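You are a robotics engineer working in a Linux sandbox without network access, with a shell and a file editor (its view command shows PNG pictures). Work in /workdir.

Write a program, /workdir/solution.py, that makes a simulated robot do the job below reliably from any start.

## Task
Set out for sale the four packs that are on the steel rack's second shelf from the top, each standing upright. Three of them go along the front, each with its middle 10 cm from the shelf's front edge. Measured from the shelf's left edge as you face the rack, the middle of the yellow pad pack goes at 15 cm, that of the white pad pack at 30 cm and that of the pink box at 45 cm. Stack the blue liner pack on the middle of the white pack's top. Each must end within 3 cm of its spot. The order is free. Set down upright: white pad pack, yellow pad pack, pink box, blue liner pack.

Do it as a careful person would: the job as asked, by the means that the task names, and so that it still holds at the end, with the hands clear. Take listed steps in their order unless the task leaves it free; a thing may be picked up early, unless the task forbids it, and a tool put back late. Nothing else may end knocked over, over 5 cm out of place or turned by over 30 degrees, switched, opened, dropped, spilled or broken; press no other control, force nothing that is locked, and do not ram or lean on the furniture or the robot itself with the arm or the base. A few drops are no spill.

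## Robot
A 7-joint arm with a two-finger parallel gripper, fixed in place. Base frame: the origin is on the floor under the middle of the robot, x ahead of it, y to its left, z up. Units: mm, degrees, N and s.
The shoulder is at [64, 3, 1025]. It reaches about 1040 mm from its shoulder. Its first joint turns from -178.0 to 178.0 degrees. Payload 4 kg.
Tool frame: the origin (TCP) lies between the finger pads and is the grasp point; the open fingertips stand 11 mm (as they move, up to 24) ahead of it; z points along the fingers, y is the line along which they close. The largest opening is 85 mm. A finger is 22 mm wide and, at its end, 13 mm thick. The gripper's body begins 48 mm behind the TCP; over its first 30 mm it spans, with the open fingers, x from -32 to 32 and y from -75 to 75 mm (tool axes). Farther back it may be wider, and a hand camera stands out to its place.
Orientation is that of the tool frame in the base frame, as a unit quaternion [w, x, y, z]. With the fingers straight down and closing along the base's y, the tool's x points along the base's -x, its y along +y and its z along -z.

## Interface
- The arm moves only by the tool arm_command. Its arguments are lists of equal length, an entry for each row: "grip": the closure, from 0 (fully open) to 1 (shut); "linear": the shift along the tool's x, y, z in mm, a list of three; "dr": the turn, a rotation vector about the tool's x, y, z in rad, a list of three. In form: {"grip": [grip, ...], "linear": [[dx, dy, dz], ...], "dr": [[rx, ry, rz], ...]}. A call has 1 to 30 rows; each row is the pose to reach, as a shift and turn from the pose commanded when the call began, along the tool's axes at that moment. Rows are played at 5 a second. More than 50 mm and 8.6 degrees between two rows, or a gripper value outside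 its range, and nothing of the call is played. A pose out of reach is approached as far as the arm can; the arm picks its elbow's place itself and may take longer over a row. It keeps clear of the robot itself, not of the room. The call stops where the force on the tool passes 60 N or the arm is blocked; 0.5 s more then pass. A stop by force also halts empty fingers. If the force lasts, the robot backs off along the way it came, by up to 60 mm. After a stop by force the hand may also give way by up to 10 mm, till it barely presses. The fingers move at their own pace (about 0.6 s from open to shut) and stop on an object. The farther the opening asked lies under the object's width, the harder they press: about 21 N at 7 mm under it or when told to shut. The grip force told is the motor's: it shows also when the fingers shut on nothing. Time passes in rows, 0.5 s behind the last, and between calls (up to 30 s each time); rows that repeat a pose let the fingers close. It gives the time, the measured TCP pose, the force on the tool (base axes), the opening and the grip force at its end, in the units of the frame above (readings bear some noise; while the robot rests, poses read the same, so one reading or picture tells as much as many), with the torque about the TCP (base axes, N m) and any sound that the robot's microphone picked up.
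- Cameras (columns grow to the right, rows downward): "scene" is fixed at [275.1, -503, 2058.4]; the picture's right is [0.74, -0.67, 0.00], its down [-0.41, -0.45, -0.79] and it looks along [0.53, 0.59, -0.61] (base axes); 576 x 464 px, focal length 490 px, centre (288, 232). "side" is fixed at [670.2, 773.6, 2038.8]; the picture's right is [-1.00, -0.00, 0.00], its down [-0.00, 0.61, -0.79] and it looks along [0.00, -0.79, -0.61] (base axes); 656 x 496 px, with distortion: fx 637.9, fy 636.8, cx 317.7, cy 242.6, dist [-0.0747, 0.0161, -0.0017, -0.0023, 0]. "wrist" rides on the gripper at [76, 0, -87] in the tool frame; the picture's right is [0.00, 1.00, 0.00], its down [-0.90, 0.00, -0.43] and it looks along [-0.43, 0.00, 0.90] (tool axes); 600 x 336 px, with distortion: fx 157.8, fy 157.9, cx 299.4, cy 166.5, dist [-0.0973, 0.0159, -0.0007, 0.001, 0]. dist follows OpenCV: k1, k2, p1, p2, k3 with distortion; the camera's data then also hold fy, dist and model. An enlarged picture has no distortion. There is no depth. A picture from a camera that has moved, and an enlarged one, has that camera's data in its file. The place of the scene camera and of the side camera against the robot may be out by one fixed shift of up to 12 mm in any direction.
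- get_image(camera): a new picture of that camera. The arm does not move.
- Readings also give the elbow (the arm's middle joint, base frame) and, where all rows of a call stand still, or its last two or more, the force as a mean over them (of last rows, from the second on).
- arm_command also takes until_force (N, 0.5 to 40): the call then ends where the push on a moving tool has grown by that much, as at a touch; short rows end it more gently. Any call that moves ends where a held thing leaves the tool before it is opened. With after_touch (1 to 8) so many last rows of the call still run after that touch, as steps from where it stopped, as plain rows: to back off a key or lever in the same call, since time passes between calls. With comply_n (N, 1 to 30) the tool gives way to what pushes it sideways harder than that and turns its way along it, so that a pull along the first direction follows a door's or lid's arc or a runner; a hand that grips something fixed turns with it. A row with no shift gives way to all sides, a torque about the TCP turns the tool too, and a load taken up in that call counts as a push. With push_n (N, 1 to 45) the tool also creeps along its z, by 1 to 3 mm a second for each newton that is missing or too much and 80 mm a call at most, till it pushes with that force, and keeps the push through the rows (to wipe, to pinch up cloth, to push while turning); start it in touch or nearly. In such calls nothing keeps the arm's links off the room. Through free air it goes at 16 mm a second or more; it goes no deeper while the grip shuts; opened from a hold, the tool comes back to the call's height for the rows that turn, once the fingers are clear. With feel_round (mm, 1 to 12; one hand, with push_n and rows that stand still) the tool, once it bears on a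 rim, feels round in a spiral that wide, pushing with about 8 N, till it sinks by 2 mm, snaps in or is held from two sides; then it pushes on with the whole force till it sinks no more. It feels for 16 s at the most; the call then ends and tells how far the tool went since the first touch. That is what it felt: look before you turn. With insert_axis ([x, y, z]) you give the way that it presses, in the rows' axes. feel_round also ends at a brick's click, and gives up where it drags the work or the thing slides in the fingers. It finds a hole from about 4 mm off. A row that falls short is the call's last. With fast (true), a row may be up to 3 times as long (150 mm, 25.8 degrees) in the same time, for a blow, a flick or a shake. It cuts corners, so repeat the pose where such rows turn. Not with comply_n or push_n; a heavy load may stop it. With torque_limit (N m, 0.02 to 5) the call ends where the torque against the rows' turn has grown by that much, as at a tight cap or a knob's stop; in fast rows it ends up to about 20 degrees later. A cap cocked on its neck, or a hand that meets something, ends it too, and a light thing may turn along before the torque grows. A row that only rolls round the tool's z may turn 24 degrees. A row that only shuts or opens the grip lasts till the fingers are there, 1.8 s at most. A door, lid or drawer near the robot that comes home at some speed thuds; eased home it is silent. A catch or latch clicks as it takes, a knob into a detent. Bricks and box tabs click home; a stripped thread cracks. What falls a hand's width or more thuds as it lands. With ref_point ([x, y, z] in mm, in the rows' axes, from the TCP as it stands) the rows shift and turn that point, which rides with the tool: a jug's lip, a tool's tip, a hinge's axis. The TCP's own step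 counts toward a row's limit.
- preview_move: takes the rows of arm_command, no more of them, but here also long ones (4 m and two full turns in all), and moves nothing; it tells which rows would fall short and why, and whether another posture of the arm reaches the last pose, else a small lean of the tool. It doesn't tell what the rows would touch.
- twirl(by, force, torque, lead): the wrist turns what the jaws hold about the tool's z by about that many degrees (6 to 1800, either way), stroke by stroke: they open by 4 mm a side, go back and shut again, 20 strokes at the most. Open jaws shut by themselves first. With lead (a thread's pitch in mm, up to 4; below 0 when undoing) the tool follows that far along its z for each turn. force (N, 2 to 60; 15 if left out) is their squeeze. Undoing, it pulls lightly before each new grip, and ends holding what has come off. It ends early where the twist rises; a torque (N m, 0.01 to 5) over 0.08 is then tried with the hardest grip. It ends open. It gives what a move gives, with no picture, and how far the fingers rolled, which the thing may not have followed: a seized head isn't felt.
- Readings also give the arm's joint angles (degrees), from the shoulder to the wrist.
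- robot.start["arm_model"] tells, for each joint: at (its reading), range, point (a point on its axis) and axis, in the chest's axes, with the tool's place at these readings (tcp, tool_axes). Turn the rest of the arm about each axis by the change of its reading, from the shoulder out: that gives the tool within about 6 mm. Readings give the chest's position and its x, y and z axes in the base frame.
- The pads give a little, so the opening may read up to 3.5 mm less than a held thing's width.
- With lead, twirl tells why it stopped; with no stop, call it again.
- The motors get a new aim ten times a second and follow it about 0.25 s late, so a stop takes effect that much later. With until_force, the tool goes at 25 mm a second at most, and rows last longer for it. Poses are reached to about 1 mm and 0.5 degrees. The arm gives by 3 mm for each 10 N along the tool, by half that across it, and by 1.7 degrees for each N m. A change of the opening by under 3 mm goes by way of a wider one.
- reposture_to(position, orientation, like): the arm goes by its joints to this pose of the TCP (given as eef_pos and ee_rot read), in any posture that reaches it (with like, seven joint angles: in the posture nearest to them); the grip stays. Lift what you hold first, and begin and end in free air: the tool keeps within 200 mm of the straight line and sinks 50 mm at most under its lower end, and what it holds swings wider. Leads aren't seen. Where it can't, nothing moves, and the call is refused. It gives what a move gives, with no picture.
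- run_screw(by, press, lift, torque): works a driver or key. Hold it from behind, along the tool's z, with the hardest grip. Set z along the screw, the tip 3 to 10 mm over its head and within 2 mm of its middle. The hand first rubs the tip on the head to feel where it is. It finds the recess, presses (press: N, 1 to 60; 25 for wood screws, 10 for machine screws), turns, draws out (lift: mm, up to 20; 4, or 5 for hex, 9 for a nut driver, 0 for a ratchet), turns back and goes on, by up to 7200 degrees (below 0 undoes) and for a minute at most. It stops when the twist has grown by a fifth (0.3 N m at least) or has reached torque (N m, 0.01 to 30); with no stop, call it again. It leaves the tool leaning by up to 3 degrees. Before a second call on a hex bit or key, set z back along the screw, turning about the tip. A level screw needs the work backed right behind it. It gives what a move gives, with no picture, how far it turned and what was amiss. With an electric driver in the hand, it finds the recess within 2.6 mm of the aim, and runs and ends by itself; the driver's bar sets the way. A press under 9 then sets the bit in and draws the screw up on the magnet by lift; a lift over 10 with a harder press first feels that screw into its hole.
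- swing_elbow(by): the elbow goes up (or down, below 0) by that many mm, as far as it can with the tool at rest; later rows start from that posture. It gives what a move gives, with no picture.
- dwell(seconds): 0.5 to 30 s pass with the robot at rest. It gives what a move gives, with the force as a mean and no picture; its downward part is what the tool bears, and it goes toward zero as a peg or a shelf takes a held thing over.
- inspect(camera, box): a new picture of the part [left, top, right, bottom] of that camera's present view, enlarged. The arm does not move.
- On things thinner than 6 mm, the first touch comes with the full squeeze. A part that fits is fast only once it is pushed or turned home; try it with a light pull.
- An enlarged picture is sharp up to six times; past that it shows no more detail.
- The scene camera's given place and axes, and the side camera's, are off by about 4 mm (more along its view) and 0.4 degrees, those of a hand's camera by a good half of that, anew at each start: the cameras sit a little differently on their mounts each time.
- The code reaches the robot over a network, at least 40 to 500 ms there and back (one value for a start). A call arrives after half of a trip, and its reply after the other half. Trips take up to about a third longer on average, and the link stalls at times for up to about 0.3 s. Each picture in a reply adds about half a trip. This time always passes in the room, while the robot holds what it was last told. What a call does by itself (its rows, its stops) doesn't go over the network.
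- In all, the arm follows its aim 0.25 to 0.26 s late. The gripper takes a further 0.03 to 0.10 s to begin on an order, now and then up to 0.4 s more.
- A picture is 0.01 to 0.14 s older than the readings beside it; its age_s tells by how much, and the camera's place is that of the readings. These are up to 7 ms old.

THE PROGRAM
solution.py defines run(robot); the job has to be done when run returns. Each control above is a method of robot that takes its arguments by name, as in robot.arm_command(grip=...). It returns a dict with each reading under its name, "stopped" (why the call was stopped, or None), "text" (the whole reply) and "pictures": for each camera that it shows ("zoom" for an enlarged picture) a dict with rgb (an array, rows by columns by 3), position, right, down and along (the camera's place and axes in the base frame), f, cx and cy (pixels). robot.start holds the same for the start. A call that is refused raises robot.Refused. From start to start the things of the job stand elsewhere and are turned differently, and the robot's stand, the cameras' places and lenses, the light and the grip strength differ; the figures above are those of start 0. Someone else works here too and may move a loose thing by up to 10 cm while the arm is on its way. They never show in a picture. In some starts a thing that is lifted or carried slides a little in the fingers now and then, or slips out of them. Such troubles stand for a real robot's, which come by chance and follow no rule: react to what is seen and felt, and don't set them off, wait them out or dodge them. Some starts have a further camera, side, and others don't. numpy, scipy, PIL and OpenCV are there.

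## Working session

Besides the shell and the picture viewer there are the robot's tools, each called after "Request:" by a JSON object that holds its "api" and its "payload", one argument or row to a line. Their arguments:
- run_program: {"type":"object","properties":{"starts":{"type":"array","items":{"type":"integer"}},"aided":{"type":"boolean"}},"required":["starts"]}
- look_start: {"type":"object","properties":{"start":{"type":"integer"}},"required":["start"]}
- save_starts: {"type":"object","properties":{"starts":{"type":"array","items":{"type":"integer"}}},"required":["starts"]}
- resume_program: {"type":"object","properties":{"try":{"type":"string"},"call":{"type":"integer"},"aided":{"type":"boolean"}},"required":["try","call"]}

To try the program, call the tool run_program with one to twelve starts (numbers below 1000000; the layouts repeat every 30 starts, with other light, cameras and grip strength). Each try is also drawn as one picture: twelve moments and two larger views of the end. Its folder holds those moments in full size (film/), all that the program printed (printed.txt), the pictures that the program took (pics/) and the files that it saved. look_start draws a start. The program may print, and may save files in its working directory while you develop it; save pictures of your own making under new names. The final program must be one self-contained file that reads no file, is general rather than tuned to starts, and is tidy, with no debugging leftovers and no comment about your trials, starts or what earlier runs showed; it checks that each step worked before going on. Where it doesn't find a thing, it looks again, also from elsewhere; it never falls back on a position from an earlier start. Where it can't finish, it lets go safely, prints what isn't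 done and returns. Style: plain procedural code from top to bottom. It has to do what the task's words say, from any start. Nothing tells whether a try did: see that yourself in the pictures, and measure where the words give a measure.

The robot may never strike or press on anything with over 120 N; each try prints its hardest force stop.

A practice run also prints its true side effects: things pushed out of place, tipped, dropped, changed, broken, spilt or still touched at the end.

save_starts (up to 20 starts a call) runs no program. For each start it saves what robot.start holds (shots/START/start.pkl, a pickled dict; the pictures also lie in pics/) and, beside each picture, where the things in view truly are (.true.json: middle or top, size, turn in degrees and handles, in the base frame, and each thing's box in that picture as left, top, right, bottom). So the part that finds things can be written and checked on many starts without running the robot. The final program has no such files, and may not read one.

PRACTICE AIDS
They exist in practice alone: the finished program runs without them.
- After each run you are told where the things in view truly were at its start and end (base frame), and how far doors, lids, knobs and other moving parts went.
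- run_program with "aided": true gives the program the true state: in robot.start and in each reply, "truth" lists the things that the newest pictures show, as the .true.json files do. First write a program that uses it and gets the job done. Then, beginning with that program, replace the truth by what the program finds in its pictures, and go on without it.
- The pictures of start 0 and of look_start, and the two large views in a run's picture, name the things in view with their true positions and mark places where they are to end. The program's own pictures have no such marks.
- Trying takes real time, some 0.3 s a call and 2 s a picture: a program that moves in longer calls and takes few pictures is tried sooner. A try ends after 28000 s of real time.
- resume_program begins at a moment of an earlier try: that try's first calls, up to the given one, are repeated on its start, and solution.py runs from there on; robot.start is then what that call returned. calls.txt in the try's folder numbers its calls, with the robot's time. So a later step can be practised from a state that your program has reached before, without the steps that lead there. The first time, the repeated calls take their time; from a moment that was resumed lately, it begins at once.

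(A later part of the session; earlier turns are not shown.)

```bash
cd /workdir; sed -n 1,420p solution.py
```

```text
"""Set out four packs on the steel rack's second shelf from the top.

Places are in the shelf frame: its origin is the shelf's front left corner, x runs into the
rack, y to the left and z up. A pack's pose is x, y, z of its foot and its heading; a tool pose
is x, y, z, heading and downward pitch. Units are mm, degrees and N. The argument s is the job's
state: the robot, its last reading, the rack's pose and what is known of the packs.
"""
from functools import cache
from itertools import chain, cycle, islice, permutations, product
from types import SimpleNamespace

import cv2
import numpy as np
from scipy.optimize import least_squares, minimize
from scipy.sparse.csgraph import dijkstra
from scipy.spatial.distance import cdist
from scipy.spatial.transform import Rotation

SPOT = {"yellow": (100, -150), "white": (100, -300), "pink": (100, -450)}
PARKS = list(product((100, 190, 290), range(-120, -850, -60)))  # where a pack may wait

# The packs: length, width and height of the body, its edges' radius and its end fins' length.
SIZE = {"white": (136, 68, 95), "yellow": (103, 75, 108), "pink": (85, 58, 100), "blue": (104, 57, 82)}
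ROUNDING = {"white": 16, "yellow": 18, "pink": 1, "blue": 16}
FIN = {"white": 8, "yellow": 8, "pink": 0, "blue": 7}
# Their hue and its spread in degrees, and the least strength of their colour against the shelf's.
COLOUR = {"yellow": (76, 17, 0.22), "pink": (-3, 45, 0.09), "blue": (228, 30, 0.18)}
SPHERE = np.array([np.divide(d, np.linalg.norm(d)) for d in product((-1, 0, 1), repeat=3) if any(d)])

# The rack's build.
WIDTH, DEPTH, LEVEL, STOREY, BEAM, POST = 1400, 520, 1377, 500, 50, 50
BEAM_EDGES = (-BEAM, 0, STOREY - BEAM, STOREY)
RACK_LINES = ([((0, -WIDTH, z), (0, 0, z)) for z in BEAM_EDGES]
              + [((20, -697, z), (500, -697, z)) for z in (0, 0, STOREY)]  # the seam between the panels
              + [((x, y, -300), (x, y, STOREY)) for x, y in ((0, 0), (0, 46), (POST, 0))]
              + [((POST, 0, 0), (500, 0, 0)), ((500, -WIDTH, 0), (500, 0, 0))])

# The mast on the robot's stand and its head: middle and half sizes in the base frame.
MAST = [((-55, 140, 1150), (25, 25, 400)), ((-15, 140, 1565), (60, 60, 65))]
FOREARM = 62  # the radius that the forearm needs round the line from elbow to wrist
SWEEP = np.array([5, 8, 5, 7, 4, 5, 1.5])  # about how far a degree of each joint moves the arm

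WIDE_VIEW, NEAR_VIEW = [0, 0, 600, 336], [100, 15, 500, 239]  # parts of the hand camera's view
LEVELS = {"white": [0], "yellow": [0], "pink": [0], "blue": [0, 92]}  # the heights at which a pack may stand
GOOD_MATCH = {"white": 0.55, "yellow": 0.8, "pink": 0.7, "blue": 0.75}  # from which a pack counts as seen
# How far under a pack's width the fingers aim; the thin blue pack folds round a finger that sinks in deep.
SQUEEZE = {"white": 23, "yellow": 20, "pink": 8, "blue": 12}
TOLERANCE = 18  # how near its spot a pack has to be measured
LIFT = 16  # how high packs are carried
STAND_OFF = 75  # how far back the hand waits before a grasp
BLOCKED = 400  # the cost from which a move counts as blocked


class Trouble(Exception):
    """A step that did not work."""


# ---------------------------------------------------------------- geometry

def turn_z(degrees):
    """Rotation matrices about the vertical."""
    a = np.radians(degrees)
    c, s, o = np.cos(a), np.sin(a), np.zeros_like(a)
    return np.stack([c, -s, o, s, c, o, o, o, o + 1], -1).reshape(np.shape(a) + (3, 3))


def wrap(degrees, period=360):
    return (degrees + period / 2) % period - period / 2


def to_base(s, points):
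    return np.asarray(points, float) @ turn_z(s.rack[3]).T + s.rack[:3]


def to_shelf(s, points):
    return (np.asarray(points, float) - s.rack[:3]) @ turn_z(s.rack[3])


def tool_axes(poses):
    """The tool's axes (as columns) for poses x, y, z, heading, pitch; the camera is on top."""
    a, p = np.radians(poses[..., 3]), np.radians(poses[..., 4])
    z = np.stack([np.cos(a) * np.cos(p), np.sin(a) * np.cos(p), -np.sin(p)], -1)
    y = np.stack([np.sin(a), -np.cos(a), 0 * a], -1)
    return np.stack([np.cross(y, z), y, z], -1)


def measured_axes(reading):
    return Rotation.from_quat(np.roll(reading["ee_rot"], -1)).as_matrix()


def tool_pose(s):
    z = turn_z(s.rack[3]).T @ measured_axes(s.reading)[:, 2]
    angles = np.degrees([np.arctan2(z[1], z[0]), np.arcsin(-z[2])])
    return np.r_[to_shelf(s, s.reading["eef_pos"]), angles]


def backed(poses, distance):
    """The poses drawn back along the fingers."""
    out = np.array(poses, float)
    out[..., :3] -= distance * tool_axes(out)[..., 2]
    return out


def hand_balls(opening):
    """The hand and wrist as balls x, y, z, radius in the tool frame."""
    dy = (85 - opening) / 2
    dz = np.sqrt(57.1 ** 2 - (37.6 - dy) ** 2) - 43
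    knuckle = np.array([68 - dy, dz - 40])
    crank = np.array([62 - 7 * (dy / 42) ** 2, 0.57 * dy - 87])
    side = [(5, 49 - dy, dz + z, 7) for z in (4, -8, -20)] + [(7, 58 - dy, dz - 33, 8)]
    side += [(7, *(knuckle + k * (crank - knuckle)), 9) for k in (0, 0.33, 0.67, 1)]
    side += [(12, 32 - dy / 2, dz / 2 - 57, 9), (20, 20, -62, 14), (8, 45, -88, 12)]
    balls = [(i * x, j * y, z, r) for x, y, z, r in side for i in (-1, 1) for j in (-1, 1)]
    balls += [(0, 0, z, 42) for z in range(-92, -270, -29)] + [(0, 0, -305, 58)]
    balls += [(-45, y, z, 15) for y in (-8, 8) for z in (-85, -110)]
    balls += [(83, 0, -97, 21)] + [(55, y, -148, 27) for y in (-24, 0, 24)]
    return np.array(balls, float)


def block(low, high):
    low, high = np.array(low, float), np.array(high, float)
    return (low + high) / 2, np.eye(3), (high - low) / 2, 0


def pack_block(name, pose):
    """A pack with its fins, as middle, axes, half sizes and rounding."""
    half = np.array(SIZE[name]) / 2 + [FIN[name], 0, 0]
    return pose[:3] + [0, 0, half[2]], turn_z(pose[3]), half, ROUNDING[name]


def stacked(packs):
    return "blue" in packs and packs["blue"][2] > 0


def mast_blocks(s):
    return [(to_shelf(s, c), turn_z(-s.rack[3]), np.array(h), 20) for c, h in MAST]


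def fixed_blocks(s):
    """The shelf, the one above, the left post, its brace, the back wall and the robot's mast."""
    slope = Rotation.from_euler("y", 33, degrees=True).as_matrix()
    brace = np.array([200.0, 22, 98]), slope, np.array([200.0, 18, 18]), 0
    return [block((0, -WIDTH, -1400), (DEPTH, 0, 0)),
            block((0, -WIDTH, STOREY - BEAM), (DEPTH, 0, 1000)),
            block((-3, 0, -1400), (POST, POST, 1000)), brace,
            block((DEPTH, -WIDTH, -1400), (DEPTH + 300, 600, 1000))] + mast_blocks(s)


def all_blocks(s):
    return fixed_blocks(s) + [pack_block(*item) for item in s.packs.items()]


def gaps(balls, blocks):
    """For sets of balls (sets by balls by 4), each set's least distance to each block."""
    columns = np.ascontiguousarray(balls.T, np.float32).reshape(4, -1)
    out = np.empty((len(balls), len(blocks)))
    for k, (middle, axes, half, rounding) in enumerate(blocks):
        d = np.abs(np.float32(axes.T) @ columns[:3] - np.float32(middle @ axes)[:, None])
        d -= np.float32(half - rounding)[:, None]
        inside = np.minimum(d.max(0), 0)
        distance = np.sqrt(np.square(np.maximum(d, 0)).sum(0)) + inside - columns[3]
        out[:, k] = distance.reshape(-1, len(balls)).min(0) - rounding
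    return out


def carried(balls, origins, axes):
    """Balls given in a moving frame, at each of its poses."""
    centres = balls[:, :3] @ axes.swapaxes(-1, -2) + origins[:, None]
    return np.concatenate([centres, np.broadcast_to(balls[:, 3:], centres.shape[:2] + (1,))], -1)


def link_balls(start, end, radius):
    centres = start[..., None, :] + np.linspace(0, 1, 7)[:, None] * (end - start)[..., None, :]
    return np.concatenate([centres, np.full(centres.shape[:-1] + (1,), radius)], -1)


# ---------------------------------------------------------------- the arm

def read_arm(start):
    """The arm's model in the base frame, with the lengths of its three long links."""
    model, chest = start["arm_model"], np.array(start["chest position"])
    axes = np.array(start["chest axes"], float)
    points, tcp = np.array(model["point"]) @ axes + chest, np.array(model["tcp"]) @ axes + chest
    lengths = np.linalg.norm(np.diff([points[1], points[3], points[5], tcp], axis=0), axis=1)
    shoulder = np.r_[points[0, :2], points[1, 2]]
    return SimpleNamespace(at=np.array(model["at"]), limits=np.array(model["range"]) + [4, -4],
                           points=points, axes=np.array(model["axis"]) @ axes, tcp=tcp,
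                           tool=(np.array(model["tool_axes"]) @ axes).T,
                           lengths=lengths, shoulder=shoulder)


def forward(arm, joints):
    """For postures: the tool's places and axes, and each joint's point and axis."""
    joints = np.atleast_2d(joints)
    turn, shift = np.tile(np.eye(3), (len(joints), 1, 1)), np.zeros((len(joints), 3))
    points, axes = [], []
    for i in range(7):
        points.append(turn @ arm.points[i] + shift)
        axes.append(turn @ arm.axes[i])
        step = np.radians(joints[:, i] - arm.at[i])[:, None] * arm.axes[i]
        turn = turn @ Rotation.from_rotvec(step).as_matrix()
        shift = points[-1] - turn @ arm.points[i]
    return turn @ arm.tcp + shift, turn @ arm.tool, np.stack(points, 1), np.stack(axes, 1)


def elbows(s, poses):
    """Elbow and wrist for tool poses, and the reach left. The elbow is up, and clear of the mast."""
    upper, fore, hand = s.arm.lengths
    shoulder, fingers = to_shelf(s, s.arm.shoulder), tool_axes(poses)[..., 2]
    wrist = poses[:, :3] - hand * fingers
    span = np.linalg.norm(wrist - shoulder, axis=1)
    line = (wrist - shoulder) / span[:, None]
    along = np.minimum((upper ** 2 - fore ** 2 + span ** 2) / (2 * span), upper)[:, None]
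    leans = np.array([0.15, 0.35, 0.6, 1])
    out = (np.c_[-0.6 + 0 * leans, -leans, 1 + 0 * leans] @ turn_z(s.rack[3]))[:, None]
    out = out - line * np.sum(line * out, -1, keepdims=True)
    out /= np.linalg.norm(out, axis=-1, keepdims=True)
    elbow = shoulder + line * along + out * np.sqrt(upper ** 2 - along ** 2)
    gap = gaps(link_balls(elbow, wrist, 50).reshape(-1, 7, 4), mast_blocks(s)).min(1).reshape(len(leans), -1)
    elbow = elbow[np.argmax(np.minimum(gap, 30) - 10 * leans[:, None], 0), np.arange(len(poses))]
    bend = np.degrees(np.arccos(np.clip(np.sum((wrist - elbow) * fingers, 1) / fore, -1, 1)))
    return elbow, wrist, np.minimum(upper + fore - 6 - span, 2 * (110 - bend))


def posture_for(s, pose):
    """Joint angles that give a tool pose with the elbow up, the shoulder's near their present ones."""
    place, axes = to_base(s, pose[:3]), turn_z(s.rack[3]) @ tool_axes(pose)
    elbow, now = to_base(s, elbows(s, pose[None])[0][0]), np.array(s.reading["joint angles"])

    def misfit(joints):
        tcp, tool, points, _ = forward(s.arm, joints)
        return np.r_[tcp[0] - place, 200 * (tool[0] - axes).ravel(), 0.02 * (points[0, 3] - elbow),
                     0.015 * joints[[0, 2]], 0.01 * (joints - now)[[0, 2]]]

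    seeds = [[s.rack[3] / 2, -10, 0, 55, 0, 65, 0], [*now[:3].clip(-100, 100), 55, 0, 65, 0]]
    found = [least_squares(misfit, seed, bounds=s.arm.limits.T, x_scale=10) for seed in seeds]
    return min(found, key=lambda result: result.cost).x


def room(s, poses, balls, blocks):
    """For tool poses, the least distance of hand and forearm to the blocks and the reach's end."""
    elbow, wrist, reach = elbows(s, poses)
    hand = carried(balls, poses[:, :3], tool_axes(poses))
    gap = gaps(np.concatenate([hand, link_balls(elbow, wrist, 45)], 1), blocks).min(1)
    return np.minimum(gap, np.where(reach < 0, 10 * reach, reach + 15) + 15)


def find_way(start, goal, samples, scale, gap_of, margin):
    """The shortest chain of straight moves through the samples that keeps the margin, or None.

    Near an end that has less than the margin, the way has to gain room steadily."""
    ends = gap_of(np.array([start, goal]))
    nodes = np.vstack([start, goal, samples[gap_of(samples) > min(margin, ends.min() + 3)]])
    lengths = cdist(nodes * scale, nodes * scale)
    for gain in (0.4, 0.15, 0.03):
        costs, checked = lengths + 25, set()
        for _ in range(250):
            before = dijkstra(costs, indices=0, return_predecessors=True)[1]
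            if before[1] < 0:
                break
            route = [1]
            while route[0]:
                route.insert(0, before[route[0]])
            for a, b in zip(route, route[1:]):
                if (a, b) in checked:
                    continue
                line = np.linspace(nodes[a], nodes[b], int(lengths[a, b] / 10) + 3)
                need = (ends - 1.5 + gain * cdist(line * scale, nodes[:2] * scale)).min(1)
                if np.any(gap_of(line) < np.minimum(need, margin)):
                    costs[a, b] = costs[b, a] = 0
                    costs[:, [a, b]] += 30 * (costs[:, [a, b]] > 0)  # try other samples next
                    break
                checked.add((a, b))
            else:
                return nodes[route]
    return None


# ---------------------------------------------------------------- seeing the rack

def camera_axes(picture):
    return np.array([picture["right"], picture["down"], picture["along"]])


def project(picture, points):
    """Pixels of base-frame points in an undistorted picture; far outside for points behind it."""
    local = (points - np.array(picture["position"])) @ camera_axes(picture).T
    pixels = local[..., :2] / np.maximum(local[..., 2:], 1e-3) * picture["f"]
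    return np.where(local[..., 2:] > 20, pixels + [picture["cx"], picture["cy"]], -1e4)


def sample(image, pixels):
    """The image's values at the pixels, and zero outside it."""
    flat = np.clip(pixels, -1e4, 1e4).astype(np.float32).reshape(-1, pixels.shape[-2], 2)
    values = cv2.remap(image, flat, None, cv2.INTER_LINEAR, borderValue=0)
    return values.reshape(pixels.shape[:-1] + image.shape[2:])


def log_colour(picture):
    return np.log(picture["rgb"].astype(np.float32) + 12)


def edge_field(picture, blur=1.5, faint=0.01):
    """How strongly and which way edges run at each pixel, as a vector of twice their angle."""
    grey = cv2.GaussianBlur(log_colour(picture).mean(2), (0, 0), 0.8)
    gx, gy = (cv2.Sobel(grey, cv2.CV_32F, dx, 1 - dx, scale=1 / 8) for dx in (1, 0))
    field = np.dstack([gy * gy - gx * gx, -2 * gx * gy]) / (gx * gx + gy * gy + faint ** 2)[..., None]
    return cv2.GaussianBlur(field, (0, 0), blur)


def line_points(lines, step):
    """Points along lines, each with a second one a little farther along."""
    ends = [np.linspace(a, b, int(np.linalg.norm(np.subtract(b, a)) / step) + 2) for a, b in lines]
    return np.concatenate([[e[:-1], e[:-1] + 0.1 * (e[1:] - e[:-1])] for e in ends], 1)


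def alignment(edges, sides):
    """How well short sides, in pixels, run along the edges sampled on them (-1 to 1), and their lengths."""
    (along, across), (du, dv) = np.moveaxis(edges, -1, 0), np.moveaxis(sides, -1, 0)
    length = np.hypot(du, dv) + 1e-6
    return (along * (du * du - dv * dv) + across * 2 * du * dv) / length ** 2, length


def edge_score(views, points, racks):
    """For poses of the rack, how well its lines fall on edges in the views."""
    racks = np.atleast_2d(racks)
    placed = points[:, None] @ turn_z(racks[:, 3]).swapaxes(1, 2) + racks[:, None, :3]
    total = 0
    for picture, field in views:
        here, onward = project(picture, placed)
        fit, length = alignment(sample(field, here), onward - here)
        depth = np.sum((racks[:, :3] - picture["position"]) * turn_z(racks[:, 3])[:, :, 0], 1)
        total = total + (fit * np.sqrt(np.minimum(length, 2))).sum(1) * np.clip(depth / 70, 0, 1)
    return total


def racks_at(yaw, ahead, left):
    """Rack poses whose front left corner lies ahead and to the left along the rack's own axes."""
    yaw, ahead, left = (v.ravel() for v in np.meshgrid(yaw, ahead, left, indexing="ij"))
    corner = (turn_z(yaw) @ np.c_[ahead, left, LEVEL + 0 * yaw][..., None])[..., 0]
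    return np.c_[corner, yaw]


def find_rack(picture):
    """The rack's pose from a fixed camera: first its beams, then its post and the shelf's seam."""
    views = [(picture, edge_field(picture))]
    yaws, aheads = np.arange(-75, 75.1, 1), np.arange(200, 850, 5)
    beams = line_points([((0, -1000, z), (0, 800, z)) for z in BEAM_EDGES], 30)
    scores = np.array([edge_score(views, beams, racks_at(yaw, aheads, 0)) for yaw in yaws])
    peaks = np.argwhere(scores == cv2.dilate(scores, np.ones((5, 5))))
    peaks = peaks[np.argsort(-scores[tuple(peaks.T)])[:12]]
    lines, best = line_points(RACK_LINES, 15), []
    for i, j in peaks:
        racks = racks_at(yaws[i], aheads[j], np.arange(-400, 1000, 4))
        rack = racks[np.argmax(edge_score(views, lines, racks))]
        best.append(climb(lambda racks: edge_score(views, lines, racks), rack, [4, 4, 0, 0.4]))
    return max(best, key=lambda found: found[1])


def climb(score, start, steps, rounds=5):
    """The nearest peak of a score that takes many candidates at once, and its height."""
    moves = np.unique(np.array(list(product((-1, 0, 1), repeat=len(start)))) * steps, axis=0)
    here, height = np.array(start, float), score(np.array([start], float))[0]
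    for _ in range(rounds):
        for _ in range(12):
            scores = score(here + moves)
            if scores.max() <= height + 1e-9:
                break
            here, height = here + moves[np.argmax(scores)], scores.max()
        moves = moves / 2
    return here, height


def mount_error(start, pictures):
    """How far the hand's camera sits from its given place, in its own axes, from the open pads."""
    wrist = start["pictures"]["wrist"]
    outline = [(-12, 42.6, -17), (-12, 42.6, 5), (-8, 42.6, 9), (10, 42.6, 9), (10, 50, 9), (10, 50, 1)]
    right = line_points(zip(outline, outline[1:]), 1)
    points = np.concatenate([right, right[::-1] * [1, -1, 1]], 1) @ measured_axes(start).T + start["eef_pos"]
    points = (points - wrist["position"]) @ camera_axes(wrist).T
    greys = [cv2.GaussianBlur(log_colour(picture).mean(2), (0, 0), 0.7) for picture in pictures]

    def contrast(shifts):
        total = 0
        for picture, grey in zip(pictures, greys):
            seen = (points[:, None] - shifts[:, None]) @ camera_axes(picture) + picture["position"]
            here, onward = project(picture, seen)
            out = (onward - here)[..., ::-1] * [1, -1]
            out /= np.linalg.norm(out, axis=-1, keepdims=True)
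            total = total + np.tanh(3 * (sample(grey, here + out) - sample(grey, here - out))).sum(1)
        return total

    shifts = np.array(list(product(np.arange(-9, 9.1, 1), np.arange(-9, 9.1, 1), range(-12, 13, 2))))
    return climb(contrast, shifts[np.argmax(contrast(shifts))], [0.5, 0.5, 1], 3)[0]


def refine_rack(rack, pictures):
    """The rack's pose made exact from the hand camera's pictures."""
    lines = line_points(RACK_LINES + [((20, -WIDTH, 0), (20, 0, 0))], 10)
    views = [(picture, edge_field(picture)) for picture in pictures]
    for shifts, direction in ((np.arange(-45, 46, 2), 0), (np.arange(-45, 46, 2), 1)) * 2:
        racks = rack + shifts[:, None] * np.r_[turn_z(rack[3])[:, direction], 0]
        rack = racks[np.argmax(edge_score(views, lines, racks))]
    return climb(lambda racks: edge_score(views, lines, racks), rack, [2, 2, 0, 0.25])


# ---------------------------------------------------------------- seeing the packs

def ramp(values, low, high):
    return np.clip((values - low) / (high - low), 0, 1)


def disc(radius):
    return cv2.getStructuringElement(cv2.MORPH_ELLIPSE, (2 * radius + 1, 2 * radius + 1))


def blurred(image, mask, sigma):
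    """An image blurred within a mask, with nothing taken in from outside it."""
    total, weight = (cv2.GaussianBlur(values, (0, 0), sigma) for values in (image * mask, mask))
    return total / np.maximum(weight, 1e-3)
```

```bash
cd /workdir; sed -n 420,830p solution.py
```

```text
    return total / np.maximum(weight, 1e-3)


def paint(mask, pixels):
    """Fill the convex hull of the pixels."""
    if np.abs(pixels).max() < 5000:
        cv2.fillConvexPoly(mask, cv2.convexHull(np.int32(16 * pixels)), 1, shift=4)


def hulls(image, least):
    """The convex hulls of an image's bright patches that have at least a given area."""
    mask = np.zeros(image.shape, np.float32)
    for outline in cv2.findContours(np.uint8(image > 0.5), cv2.RETR_EXTERNAL, cv2.CHAIN_APPROX_SIMPLE)[0]:
        if cv2.contourArea(outline) > least:
            paint(mask, outline)
    return mask


def hand_mask(s, picture):
    """The pixels that the open hand covers in a picture of its own camera."""
    mask, balls = np.zeros(picture["rgb"].shape[:2], np.uint8), hand_balls(85)
    place, axes = s.camera
    for ball in balls[balls[:, 2] > -100]:
        local = (ball[:3] + 1.1 * ball[3] * SPHERE - place) @ axes.T
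        paint(mask, project(picture, local @ camera_axes(picture) + picture["position"]))
    return mask > 0


def read_view(s, picture):
    """The camera in the shelf frame, with a map for each pack: 1 where it shows, -1 for bare ground."""
    view = {key: picture[key] for key in ("f", "cx", "cy")}
    view.update(zip(("right", "down", "along"), camera_axes(picture) @ turn_z(s.rack[3])))
    view["position"] = eye = to_shelf(s, picture["position"])
    v, u = np.indices(picture["rgb"].shape[:2])
    rays = np.dstack([u - view["cx"], v - view["cy"], view["f"] + 0 * u]) @ camera_axes(view)
    x, y = np.moveaxis(eye[:2] + rays[..., :2] * eye[2] / np.maximum(-rays[..., 2:], 1e-3), -1, 0)
    free = ~hand_mask(s, picture)
    shelf = free & (x > 0) & (x < 490) & (y < -2) & (y > -WIDTH)

    colour = cv2.GaussianBlur(log_colour(picture), (0, 0), 0.8)
    red, green, blue = np.moveaxis(colour, -1, 0)
    chroma = red - green + 1j * ((red + green) / 2 - blue)
    chroma -= np.median(chroma.real[shelf]) + 1j * np.median(chroma.imag[shelf])
    shows = {}
    for name, (hue, spread, strength) in COLOUR.items():
        off = np.abs(wrap(np.angle(chroma, deg=True) - hue))
        shows[name] = ramp(np.abs(chroma), 0.6 * strength, 1.4 * strength) * ramp(off, spread + 8, spread - 8)
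    above, least = np.float32(free & (x > 0)), (view["f"] / 12) ** 2
    coloured = np.max([hulls(cv2.morphologyEx(np.float32(shown) * above, cv2.MORPH_OPEN, disc(2)), least)
                       for shown in shows.values()], 0)

    # The white pack has the shelf's colour, but the shelf has no fine detail.
    plain = np.float32(shelf & (x > 24) & (x < 470) & (np.abs(y + 697) > 8))
    plain, grey = cv2.erode(plain * (1 - coloured), disc(4)), colour.mean(2)
    detail = blurred(np.abs(grey - blurred(grey, plain, 1.4)), plain, 1.2)
    rough = np.float32(ramp(detail - np.median(detail[plain > 0]), 0.005, 0.013)) * plain
    rough = cv2.morphologyEx(rough, cv2.MORPH_CLOSE, disc(5))
    inside = hulls(cv2.morphologyEx(rough, cv2.MORPH_OPEN, disc(1)), least)
    rough = cv2.erode(np.maximum.reduce([rough, 0.75 * inside, 1 - plain]), disc(2)) * plain

    bare = above * (1 - coloured) * (1 - cv2.dilate(rough, disc(3)))
    view["maps"] = {name: np.float32(above * shown - bare * (1 - shown)) for name, shown in shows.items()}
    shadow = ramp(blurred(grey, plain, 12) - grey, 0.05, 0.15)
    view["maps"]["white"] = np.float32(rough * (2 - 0.75 * shadow) - plain - 0.7 * (free & (x < 24)))
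    view["edges"] = edge_field(picture, 1, 0.03) * cv2.erode(np.float32(free & (x > 24)), disc(4))[..., None]
    return view


def pack_shape(name):
    """Points on the convex parts of a pack, its body and its fins, from its foot."""
    length, width, height = SIZE[name]
    corners = np.array(list(product((-1, 1), repeat=3)))
    half, rounding = np.array([length, width, height]) / 2, np.array(ROUNDING[name])
    octant = SPHERE[SPHERE.min(1) >= 0] * rounding + half - rounding
    fins = corners * [length / 2 + FIN[name], 1, 0.45 * height]
    return [part + [0, 0, height / 2] for part in ((corners[:, None] * octant).reshape(-1, 3), fins)]


def overlap(view, name, parts, pose):
    """The pack's map within its outline at a pose, and the whole outline's area."""
    pixels = [project(view, part @ turn_z(pose[3]).T + pose[:3]) for part in parts]
    low, high = np.int32(np.vstack(pixels).min(0)).clip(0), (np.int32(np.vstack(pixels).max(0)) + 2).clip(0)
    window = view["maps"][name][low[1]:high[1], low[0]:high[0]]
    mask = np.zeros(window.shape, np.float32)
    for part in pixels if window.size else []:
        paint(mask, part - low)
    return mask * window, cv2.contourArea(cv2.convexHull(np.float32(pixels[0])))


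def agreement(view, name, pose):
    """How well the seen part of a pack's outline matches (-1 to 1), and which share of it is seen."""
    values, area = overlap(view, name, pack_shape(name), pose)
    return values.sum() / (np.abs(values).sum() + 1), np.count_nonzero(np.abs(values) > 0.2) / (area + 1)


def on_edges(view, points):
    """How many pixels of the points' outline run along edges of the view."""
    corners = cv2.convexHull(np.float32(project(view, points)))[:, 0]
    sides = np.roll(corners, -1, 0) - corners
    pixels = corners + np.linspace(0.06, 0.94, 8)[:, None, None] * sides
    fit, length = alignment(sample(view["edges"], pixels).mean(0), sides)
    return fit @ np.minimum(length, 120)


def fit_pack(view, name, guess):
    """The pose near a guess at which the pack's outline fits the view best, and its score."""
    parts, best = pack_shape(name), guess[[0, 1, 3]]

    def misfit(place):
        pose = np.insert(place, 2, guess[2])
        body = parts[0] @ turn_z(pose[3]).T + pose[:3]
        return -overlap(view, name, parts, pose)[0].sum() - 10 * on_edges(view, body)

    for size in (10, 4):
        simplex = best + size * np.vstack([np.eye(3), -np.ones(3) / 2])
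        found = minimize(misfit, best, method="Nelder-Mead",
                         options=dict(initial_simplex=simplex, xatol=0.3, fatol=5))
        best = found.x
    return np.array([best[0], best[1], guess[2], wrap(best[2], 180)]), -found.fun


def locate(view, name, level):
    """Search the whole shelf for a pack that stands at a level; its pose and its score."""
    x, y = (v.ravel() for v in np.meshgrid(np.arange(20, 480, 10), np.arange(-1000, 0, 10)))
    heights = SIZE[name][2] * np.array([0.1, 0.37, 0.63, 0.9])
    cloud = np.array(list(product((-28, -14, 0, 14, 28), (-24, 0, 24), heights)))
    points = np.c_[x, y, level + 0 * x][:, None] + cloud
    votes = sample(cv2.blur(view["maps"][name], (5, 5)), project(view, points)).sum(1)
    near = votes >= votes.max() - 0.1 * abs(votes.max())
    near &= np.hypot(x - x[votes.argmax()], y - y[votes.argmax()]) < 60
    fits = [fit_pack(view, name, np.array([x[near].mean(), y[near].mean(), level, heading]))
            for heading in (-60, -15, 30, 75)]
    return max(fits, key=lambda fit: fit[1])


# ---------------------------------------------------------------- moving

def lift_elbow(s):
    """Left to itself the elbow sinks sideways, and with it the forearm towards the shelf's edge."""
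    sunk = elbows(s, tool_pose(s)[None])[0][0, 2] - to_shelf(s, s.reading["elbow"])[2]
    if sunk > 10:
        s.reading = s.robot.swing_elbow(by=sunk + 10)


def move(s, poses, step=30, **options):
    """Go through tool poses in straight lines; returns why the arm stopped early, or None.

    Where the forearm is near the rack it goes in short legs, with the elbow lifted before each."""
    rows, last = [], tool_pose(s)
    for pose in np.atleast_2d(poses):
        change = pose - last
        count = max(np.linalg.norm(change[:3]) / step, np.linalg.norm(change[3:]) / (step / 6), 1)
        rows += list(np.linspace(last, pose, int(np.ceil(count)) + 1)[1:])
        last = pose
    rows = np.array(rows + [last])
    elbow, wrist, _ = elbows(s, rows)
    near = (gaps(link_balls(elbow, wrist, FOREARM), fixed_blocks(s)[:3]).min(1) < 120) & (not options)
    legs = np.ceil(np.cumsum(near * np.r_[1, np.linalg.norm(np.diff(wrist, axis=0), axis=1)]) / 80)
    first = 0
    while first < len(rows):
        part = rows[first:][legs[first:] == legs[first]][:30]
        if near[first]:
            lift_elbow(s)
        first += len(part)
        place, axes = s.aim
        shifts = (to_base(s, part[:, :3]) - place) @ axes
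        wanted = turn_z(s.rack[3]) @ tool_axes(part)
        turns = Rotation.from_matrix(axes.T @ wanted).as_rotvec()
        s.reading = s.robot.arm_command(grip=[s.grip] * len(part), linear=shifts.tolist(),
                                        dr=turns.tolist(), **options)
        s.aim = to_base(s, part[-1, :3]), wanted[-1]
        if s.reading["stopped"] or np.linalg.norm(s.aim[0] - s.reading["eef_pos"]) > 6:
            s.aim = np.array(s.reading["eef_pos"]), measured_axes(s.reading)
            return s.reading["stopped"] or "the arm fell short"
    return None


def open_to(s, width):
    s.grip = 1 - width / 85
    s.reading = s.robot.arm_command(grip=[s.grip] * 2, linear=[[0, 0, 0]] * 2, dr=[[0, 0, 0]] * 2)


def holds(s):
    return s.reading["grasp_force"] > 2 and s.reading["grip_width"] > 10


def reposture(s, joints):
    place, axes = forward(s.arm, joints)[:2]
    quaternion = np.roll(Rotation.from_matrix(axes[0]).as_quat(), 1)
    try:
        s.reading = s.robot.reposture_to(position=place[0].tolist(), orientation=quaternion.tolist(),
                                         like=joints.tolist())
    except s.robot.Refused:
        return False
    s.aim = np.array(s.reading["eef_pos"]), measured_axes(s.reading)
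    return not s.reading["stopped"]


def posture_gap(s, joints):
    """How far postures stay from the rack, the mast, the room's lower things and the arm itself."""
    tcp, axes, points, _ = forward(s.arm, joints)
    tcp, points, axes = to_shelf(s, tcp), to_shelf(s, points), turn_z(s.rack[3]).T @ axes
    hand = carried(hand_balls(85), tcp, axes)
    upper = link_balls(points[:, 1], points[:, 3], 52)
    balls = np.concatenate([hand, upper, link_balls(points[:, 3], points[:, 5], 45)], 1)
    left = block((0, 0, -1400), (DEPTH, POST, 1000))
    packs = [pack_block(*item) for item in s.packs.items()] or [block((20, -WIDTH, 0), (DEPTH, 0, 110))]
    rack = np.minimum(gaps(balls, fixed_blocks(s)[:3] + [left]).min(1), gaps(balls, packs).min(1) + 15)
    own = np.linalg.norm(hand[:, ::4, None, :3] - upper[:, None, :, :3], axis=-1).min((1, 2)) - 70
    low = tcp[:, 2] + s.rack[2] - s.arm.shoulder[2] - 20
    return np.min([rack, gaps(balls, mast_blocks(s)).min(1) + 35, own, low], 0)


def elbow_drift(s, pose):
    return np.linalg.norm(to_shelf(s, s.reading["elbow"]) - elbows(s, pose[None])[0][0])


def shy_away(s):
    """Turn the joints a little away from whatever the arm is near."""
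    for _ in range(3):
        start = np.array(s.reading["joint angles"], float)
        if posture_gap(s, start)[0] >= 45:
            return
        steps = s.random.normal(size=(1000, 7)) * [35, 50, 35, 35, 20, 20, 5] / SWEEP
        steps = np.clip(start + steps, *s.arm.limits.T) - start
        gain = sum(np.minimum(posture_gap(s, start + k * steps), 70) / k for k in (0.2, 0.5, 1))
        reposture(s, start + steps[np.argmax(gain - 0.3 * np.linalg.norm(steps * SWEEP, axis=1))])


def unfold(s, pose, attempts=10):
    """Bring the arm by its joints from any posture to the working posture at a tool pose, if it can."""
    goal = posture_for(s, pose)
    for attempt in range(attempts):
        start = np.array(s.reading["joint angles"], float)
        share = s.random.uniform(-0.2, 1, (300, 1)).clip(0)
        spread = s.random.uniform(0.2, 1, (300, 1)) * s.random.integers(0, 2, (300, 7)) * (28 + 3 * attempt)
        samples = start + share * (goal - start) + spread * s.random.normal(size=(300, 7))
        samples[::3, 1::2] = s.random.uniform((-30, 75, 75), (10, 120, 110), (100, 3))  # arm drawn in
        way = find_way(start, goal, np.clip(samples, *s.arm.limits.T), SWEEP,
                       lambda joints: posture_gap(s, joints), 50)
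        if way is None:
            continue
        stride = 260 / (1 + attempt % 2)
        stops = [np.linspace(a, b, int(np.linalg.norm((b - a) * SWEEP) / stride) + 2)[1:]
                 for a, b in zip(way, way[1:])]
        if all(reposture(s, joints) for joints in np.vstack(stops)) and elbow_drift(s, pose) < 150:
            return True
    return False


def travel(s, goal):
    """Take the empty hand to a tool pose, clear of the rack and the packs."""
    blocks, balls, start = all_blocks(s), hand_balls(85 * (1 - s.grip)), tool_pose(s)
    samples = np.array([backed(end, back) + [0, 0, up, 0, 0] for end in (start, goal)
                        for back in (0, 40, 90, 150, 220) for up in (0, 50, 110, 170) if back + up])
    for margin in (25, 25, 25, 18, 12):
        way = find_way(start, goal, samples, np.array([1, 1, 1, 3, 3]),
                       lambda poses: room(s, poses, balls, blocks), margin)
        if way is not None:
            stopped = move(s, way[1:])
            if stopped:
                raise Trouble(f"the hand was stopped on its way: {stopped}")
            return
        samples = start + s.random.choice([0, 0, 0.5, 1, 1], (60, 1)) * (goal - start)
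        samples += s.random.uniform(0, 1, (60, 1)) * s.random.uniform(
            (-200, -100, -30, -25, -20), (40, 100, 180, 25, 10), (60, 5))
    raise Trouble("there is no clear way for the hand")


def look_pose(s, x, y, slant=0):
    """A tool pose from which the hand's camera sees a place on the shelf well."""
    heading, back, height, pitch = np.array(list(product(
        range(-50, 51, 10), (140, 170, 200, 240, 290), (150, 175), (0, 8, 15, 22))), float).T
    poses = np.c_[x - back * np.cos(np.radians(heading)), y - back * np.sin(np.radians(heading)),
                  height + 60 * stacked(s.packs), heading, pitch]
    spare = room(s, poses, hand_balls(85), all_blocks(s))
    ahead = to_base(s, elbows(s, poses)[1])[:, 0] - s.arm.shoulder[0]
    cost = (0.4 * np.abs(heading - slant) + 0.2 * np.abs(back - 175) - 0.2 * height - 0.6 * pitch
            + 2 * np.maximum(40 - spare, 0) + 0.15 * np.maximum(100 - ahead, 0))
    return poses[np.argmin(cost)]


def hover(s, pose):
    """Go above the packs and open the hand; by the joints if need be, or if the elbow has drifted."""
    try:
        travel(s, pose)
        if elbow_drift(s, pose) > 55 and not unfold(s, pose, 2):
            travel(s, pose)
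    except Trouble:
        if not unfold(s, pose):
            raise
    if s.grip:
        open_to(s, 85)


# ---------------------------------------------------------------- planning

def grasp_places(name):
    """Grasps on a pack's near end as x, z, pitch and cost: the deepest for each pitch, and a short one."""
    length, _, height = SIZE[name]
    hand, grasps = hand_balls(85), []
    for pitch in (8, 15, 22, 30, 40):
        lowest = gaps(carried(hand, np.zeros((1, 3)), tool_axes(np.array([[0, 0, 0, 0, pitch]]))),
                      [block((-500, -500, -500), (500, 500, 0))])[0, 0]
        z = max(13 - lowest, 0.6 * height)
        poses = np.array([[x, 0, z, 0, pitch] for x in np.arange(0, -length / 2, -1)])
        gap = gaps(carried(hand, poses[:, :3], tool_axes(poses)), [pack_block(name, np.zeros(4))])[:, 0]
        if z < height - 17:
            grasps.append([*poses[np.argmax(gap > (4 if FIN[name] else 9)), ::2], 0.3 * abs(pitch - 24)])
    return np.array(grasps + [[20 - length / 2, *grasps[0][1:3], 50]])


def pack_balls(name):
    """A pack's sides as balls, from its foot."""
    length, width, height = SIZE[name]
    radius = 12 + ROUNDING[name] / 4
    along = np.linspace(-1, 1, 5) * (length / 2 + FIN[name] - radius + 2)
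    across = np.array([-1, 1]) * (width / 2 - radius + 2)
    return np.array(list(product(along, across, (radius, height / 2, height - radius), [radius])))


def between(ways, count):
    """Evenly spread poses on each leg of some ways."""
    share = np.linspace(0, 1, count, endpoint=False)[:, None]
    legs = ways[:, :-1, None] * (1 - share) + ways[:, 1:, None] * share
    return np.concatenate([legs.reshape(len(ways), -1, ways.shape[-1]), ways[:, -1:]], 1)


def swept(s, poses, opening):
    """The balls of hand and forearm along each row of tool poses, and the least reach left."""
    flat = poses.reshape(-1, 5)
    elbow, wrist, reach = elbows(s, flat)
    balls = [carried(hand_balls(opening), flat[:, :3], tool_axes(flat)), link_balls(elbow, wrist, FOREARM)]
    return np.concatenate(balls, 1).reshape(len(poses), -1, 4), reach.reshape(len(poses), -1).min(1)


def price(gap, least, blocked=3 * BLOCKED):
    """A small cost for passing close, and a large one for coming nearer than the least gap."""
    return 0.03 * (least + 20 - gap).clip(0, 20) ** 2 + np.where(gap < least, blocked + 5 * (least - gap), 0)


def pack_prices(moves, name, pose):
    """What a pack at a pose adds to the cost of each of the moves."""
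    key = name, pose.tobytes()
    if key not in moves.prices:
        moves.prices[key] = price(gaps(moves.balls, [pack_block(name, pose)])[:, 0], 4, BLOCKED)
    return moves.prices[key]


def assess(s, name, kind, ways, ends, hand, load, cost):
    """A set of moves with what the rack and earlier failures add to their costs.

    A pack may graze the rack, the hand may not."""
    hand, load = (balls - [0, 0, 0, s.slack] for balls in (hand, load))
    grazing = (8 - gaps(load, fixed_blocks(s))).clip(0).sum(1)
    cost = cost + price(gaps(hand, fixed_blocks(s)), 8).sum(1) + 7 * grazing + price(20 - grazing, 0)
    cost += sum(40 * (np.abs(ways[:, 1] - pose).max(1) < 6) for pose in s.failures)
    balls = np.concatenate([hand, load], 1).round().astype(np.int16, "F")
    return SimpleNamespace(name=name, kind=kind, ways=ways, ends=ends, balls=balls, cost=cost, prices={})


def transfers(s, name, start, end, headings):
    """The ways to carry a pack low over the shelf from a pose to a place, with their costs."""
    skew = {"yellow": [0], "white": [0, -5, 5, 10]}.get(name, [0, -10, 10])
    facing = [h for h in start[3] + np.array([-180, 0, 180]) if abs(h) < 105]
    x, z, pitch, awkward, picked, skew, put = np.array(
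        [(*grasp, *rest) for grasp in s.grasps[name] for rest in product(facing, skew, headings)]).T
    offsets = np.c_[x, 0 * x, z][..., None]
    pick = np.c_[start[:3] + (turn_z(picked) @ offsets)[..., 0], picked + skew, pitch]
    place = np.c_[end[:3] + (turn_z(put) @ offsets)[..., 0], put, pitch]

    # Between two levels the pack goes up or down right beside the pack that bears it.
    lift, rise = np.array([0, 0, LIFT, 0, 0]), end[2] - start[2]
    middle = [pick + k * (place - pick) for k in (1 / 3, 2 / 3)]
    if abs(rise) > 30:
        high = (place if rise > 0 else pick) + [0, 115 * np.sign((start[1] - end[1]) * rise + 1e-6), 0, 0, 0]
        middle = [high - [0, 0, abs(rise), 0, 0], high][::int(np.sign(rise))]
    carry = np.stack([pick, *middle, place], 1) + lift
    ends = np.stack([backed(pick, STAND_OFF), pick, place, backed(place, STAND_OFF)], 1)

    held = between(carry, 4 if abs(rise) > 30 else 3)
    open_hand, reach = swept(s, np.concatenate([between(ends[:, :2], 2), between(ends[:, 2:], 2)], 1), 85)
    shut_hand, more = swept(s, held, SIZE[name][1])
    turns = turn_z(held[..., 3])
    feet = held[..., :3] - (turns @ offsets[:, None])[..., 0]
    load = carried(pack_balls(name), feet.reshape(-1, 3), turns.reshape(-1, 3, 3)).reshape(len(x), -1, 4)
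    cost = (60 + 0.03 * np.linalg.norm(end[:2] - start[:2]) + skew ** 2 * (0.5 if name == "white" else 0.15)
            + awkward + 0.6 * np.abs(put - headings[0]) + price(np.minimum(reach, more), 0))
    ways = np.concatenate([ends[:, :2], carry, ends[:, 2:]], 1)
    hand = np.concatenate([open_hand, shut_hand], 1)
    return assess(s, name, "carry", ways, np.c_[np.tile(end[:3], (len(x), 1)), put], hand, load, cost)


def pushes(s, name, start):
    """The ways to turn or shift a pack with the shut fingertips, with their costs.

    The rounded packs would roll over if pushed from the side, so they are pushed on an end."""
    length, width, _ = SIZE[name]
    spots = [(i * length / 2, 0, -i * np.cos(a), np.sin(a)) for i in (-1, 1) for a in (0, -0.3, 0.3)]
    if not FIN[name]:
        spots += [(i * (length / 2 - 14), j * width / 2, 0, -j) for i in (-1, 1) for j in (-1, 1)]
    ways, tracks, costs = [], [], []
    for (x, y, nx, ny), distance in product(spots, (15, 28, 42, 58, 76)):
        spin = np.degrees((x * ny - y * nx) / (0.3 * np.hypot(length, width)) ** 2)
        track = [start]
        for _ in range(4):
            shift = turn_z(track[-1][3] + spin * distance / 8) @ [nx, ny, 0]
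            track.append(track[-1] + np.r_[shift, spin] * distance / 4)
        track = np.array(track)
        inward = turn_z(track[:, 3]) @ ([0, ny, 0] if y else [np.sign(nx), 0, 0])
        tips = track[:, :3] + turn_z(track[:, 3]) @ [x, y, 0] - 14 * inward
```

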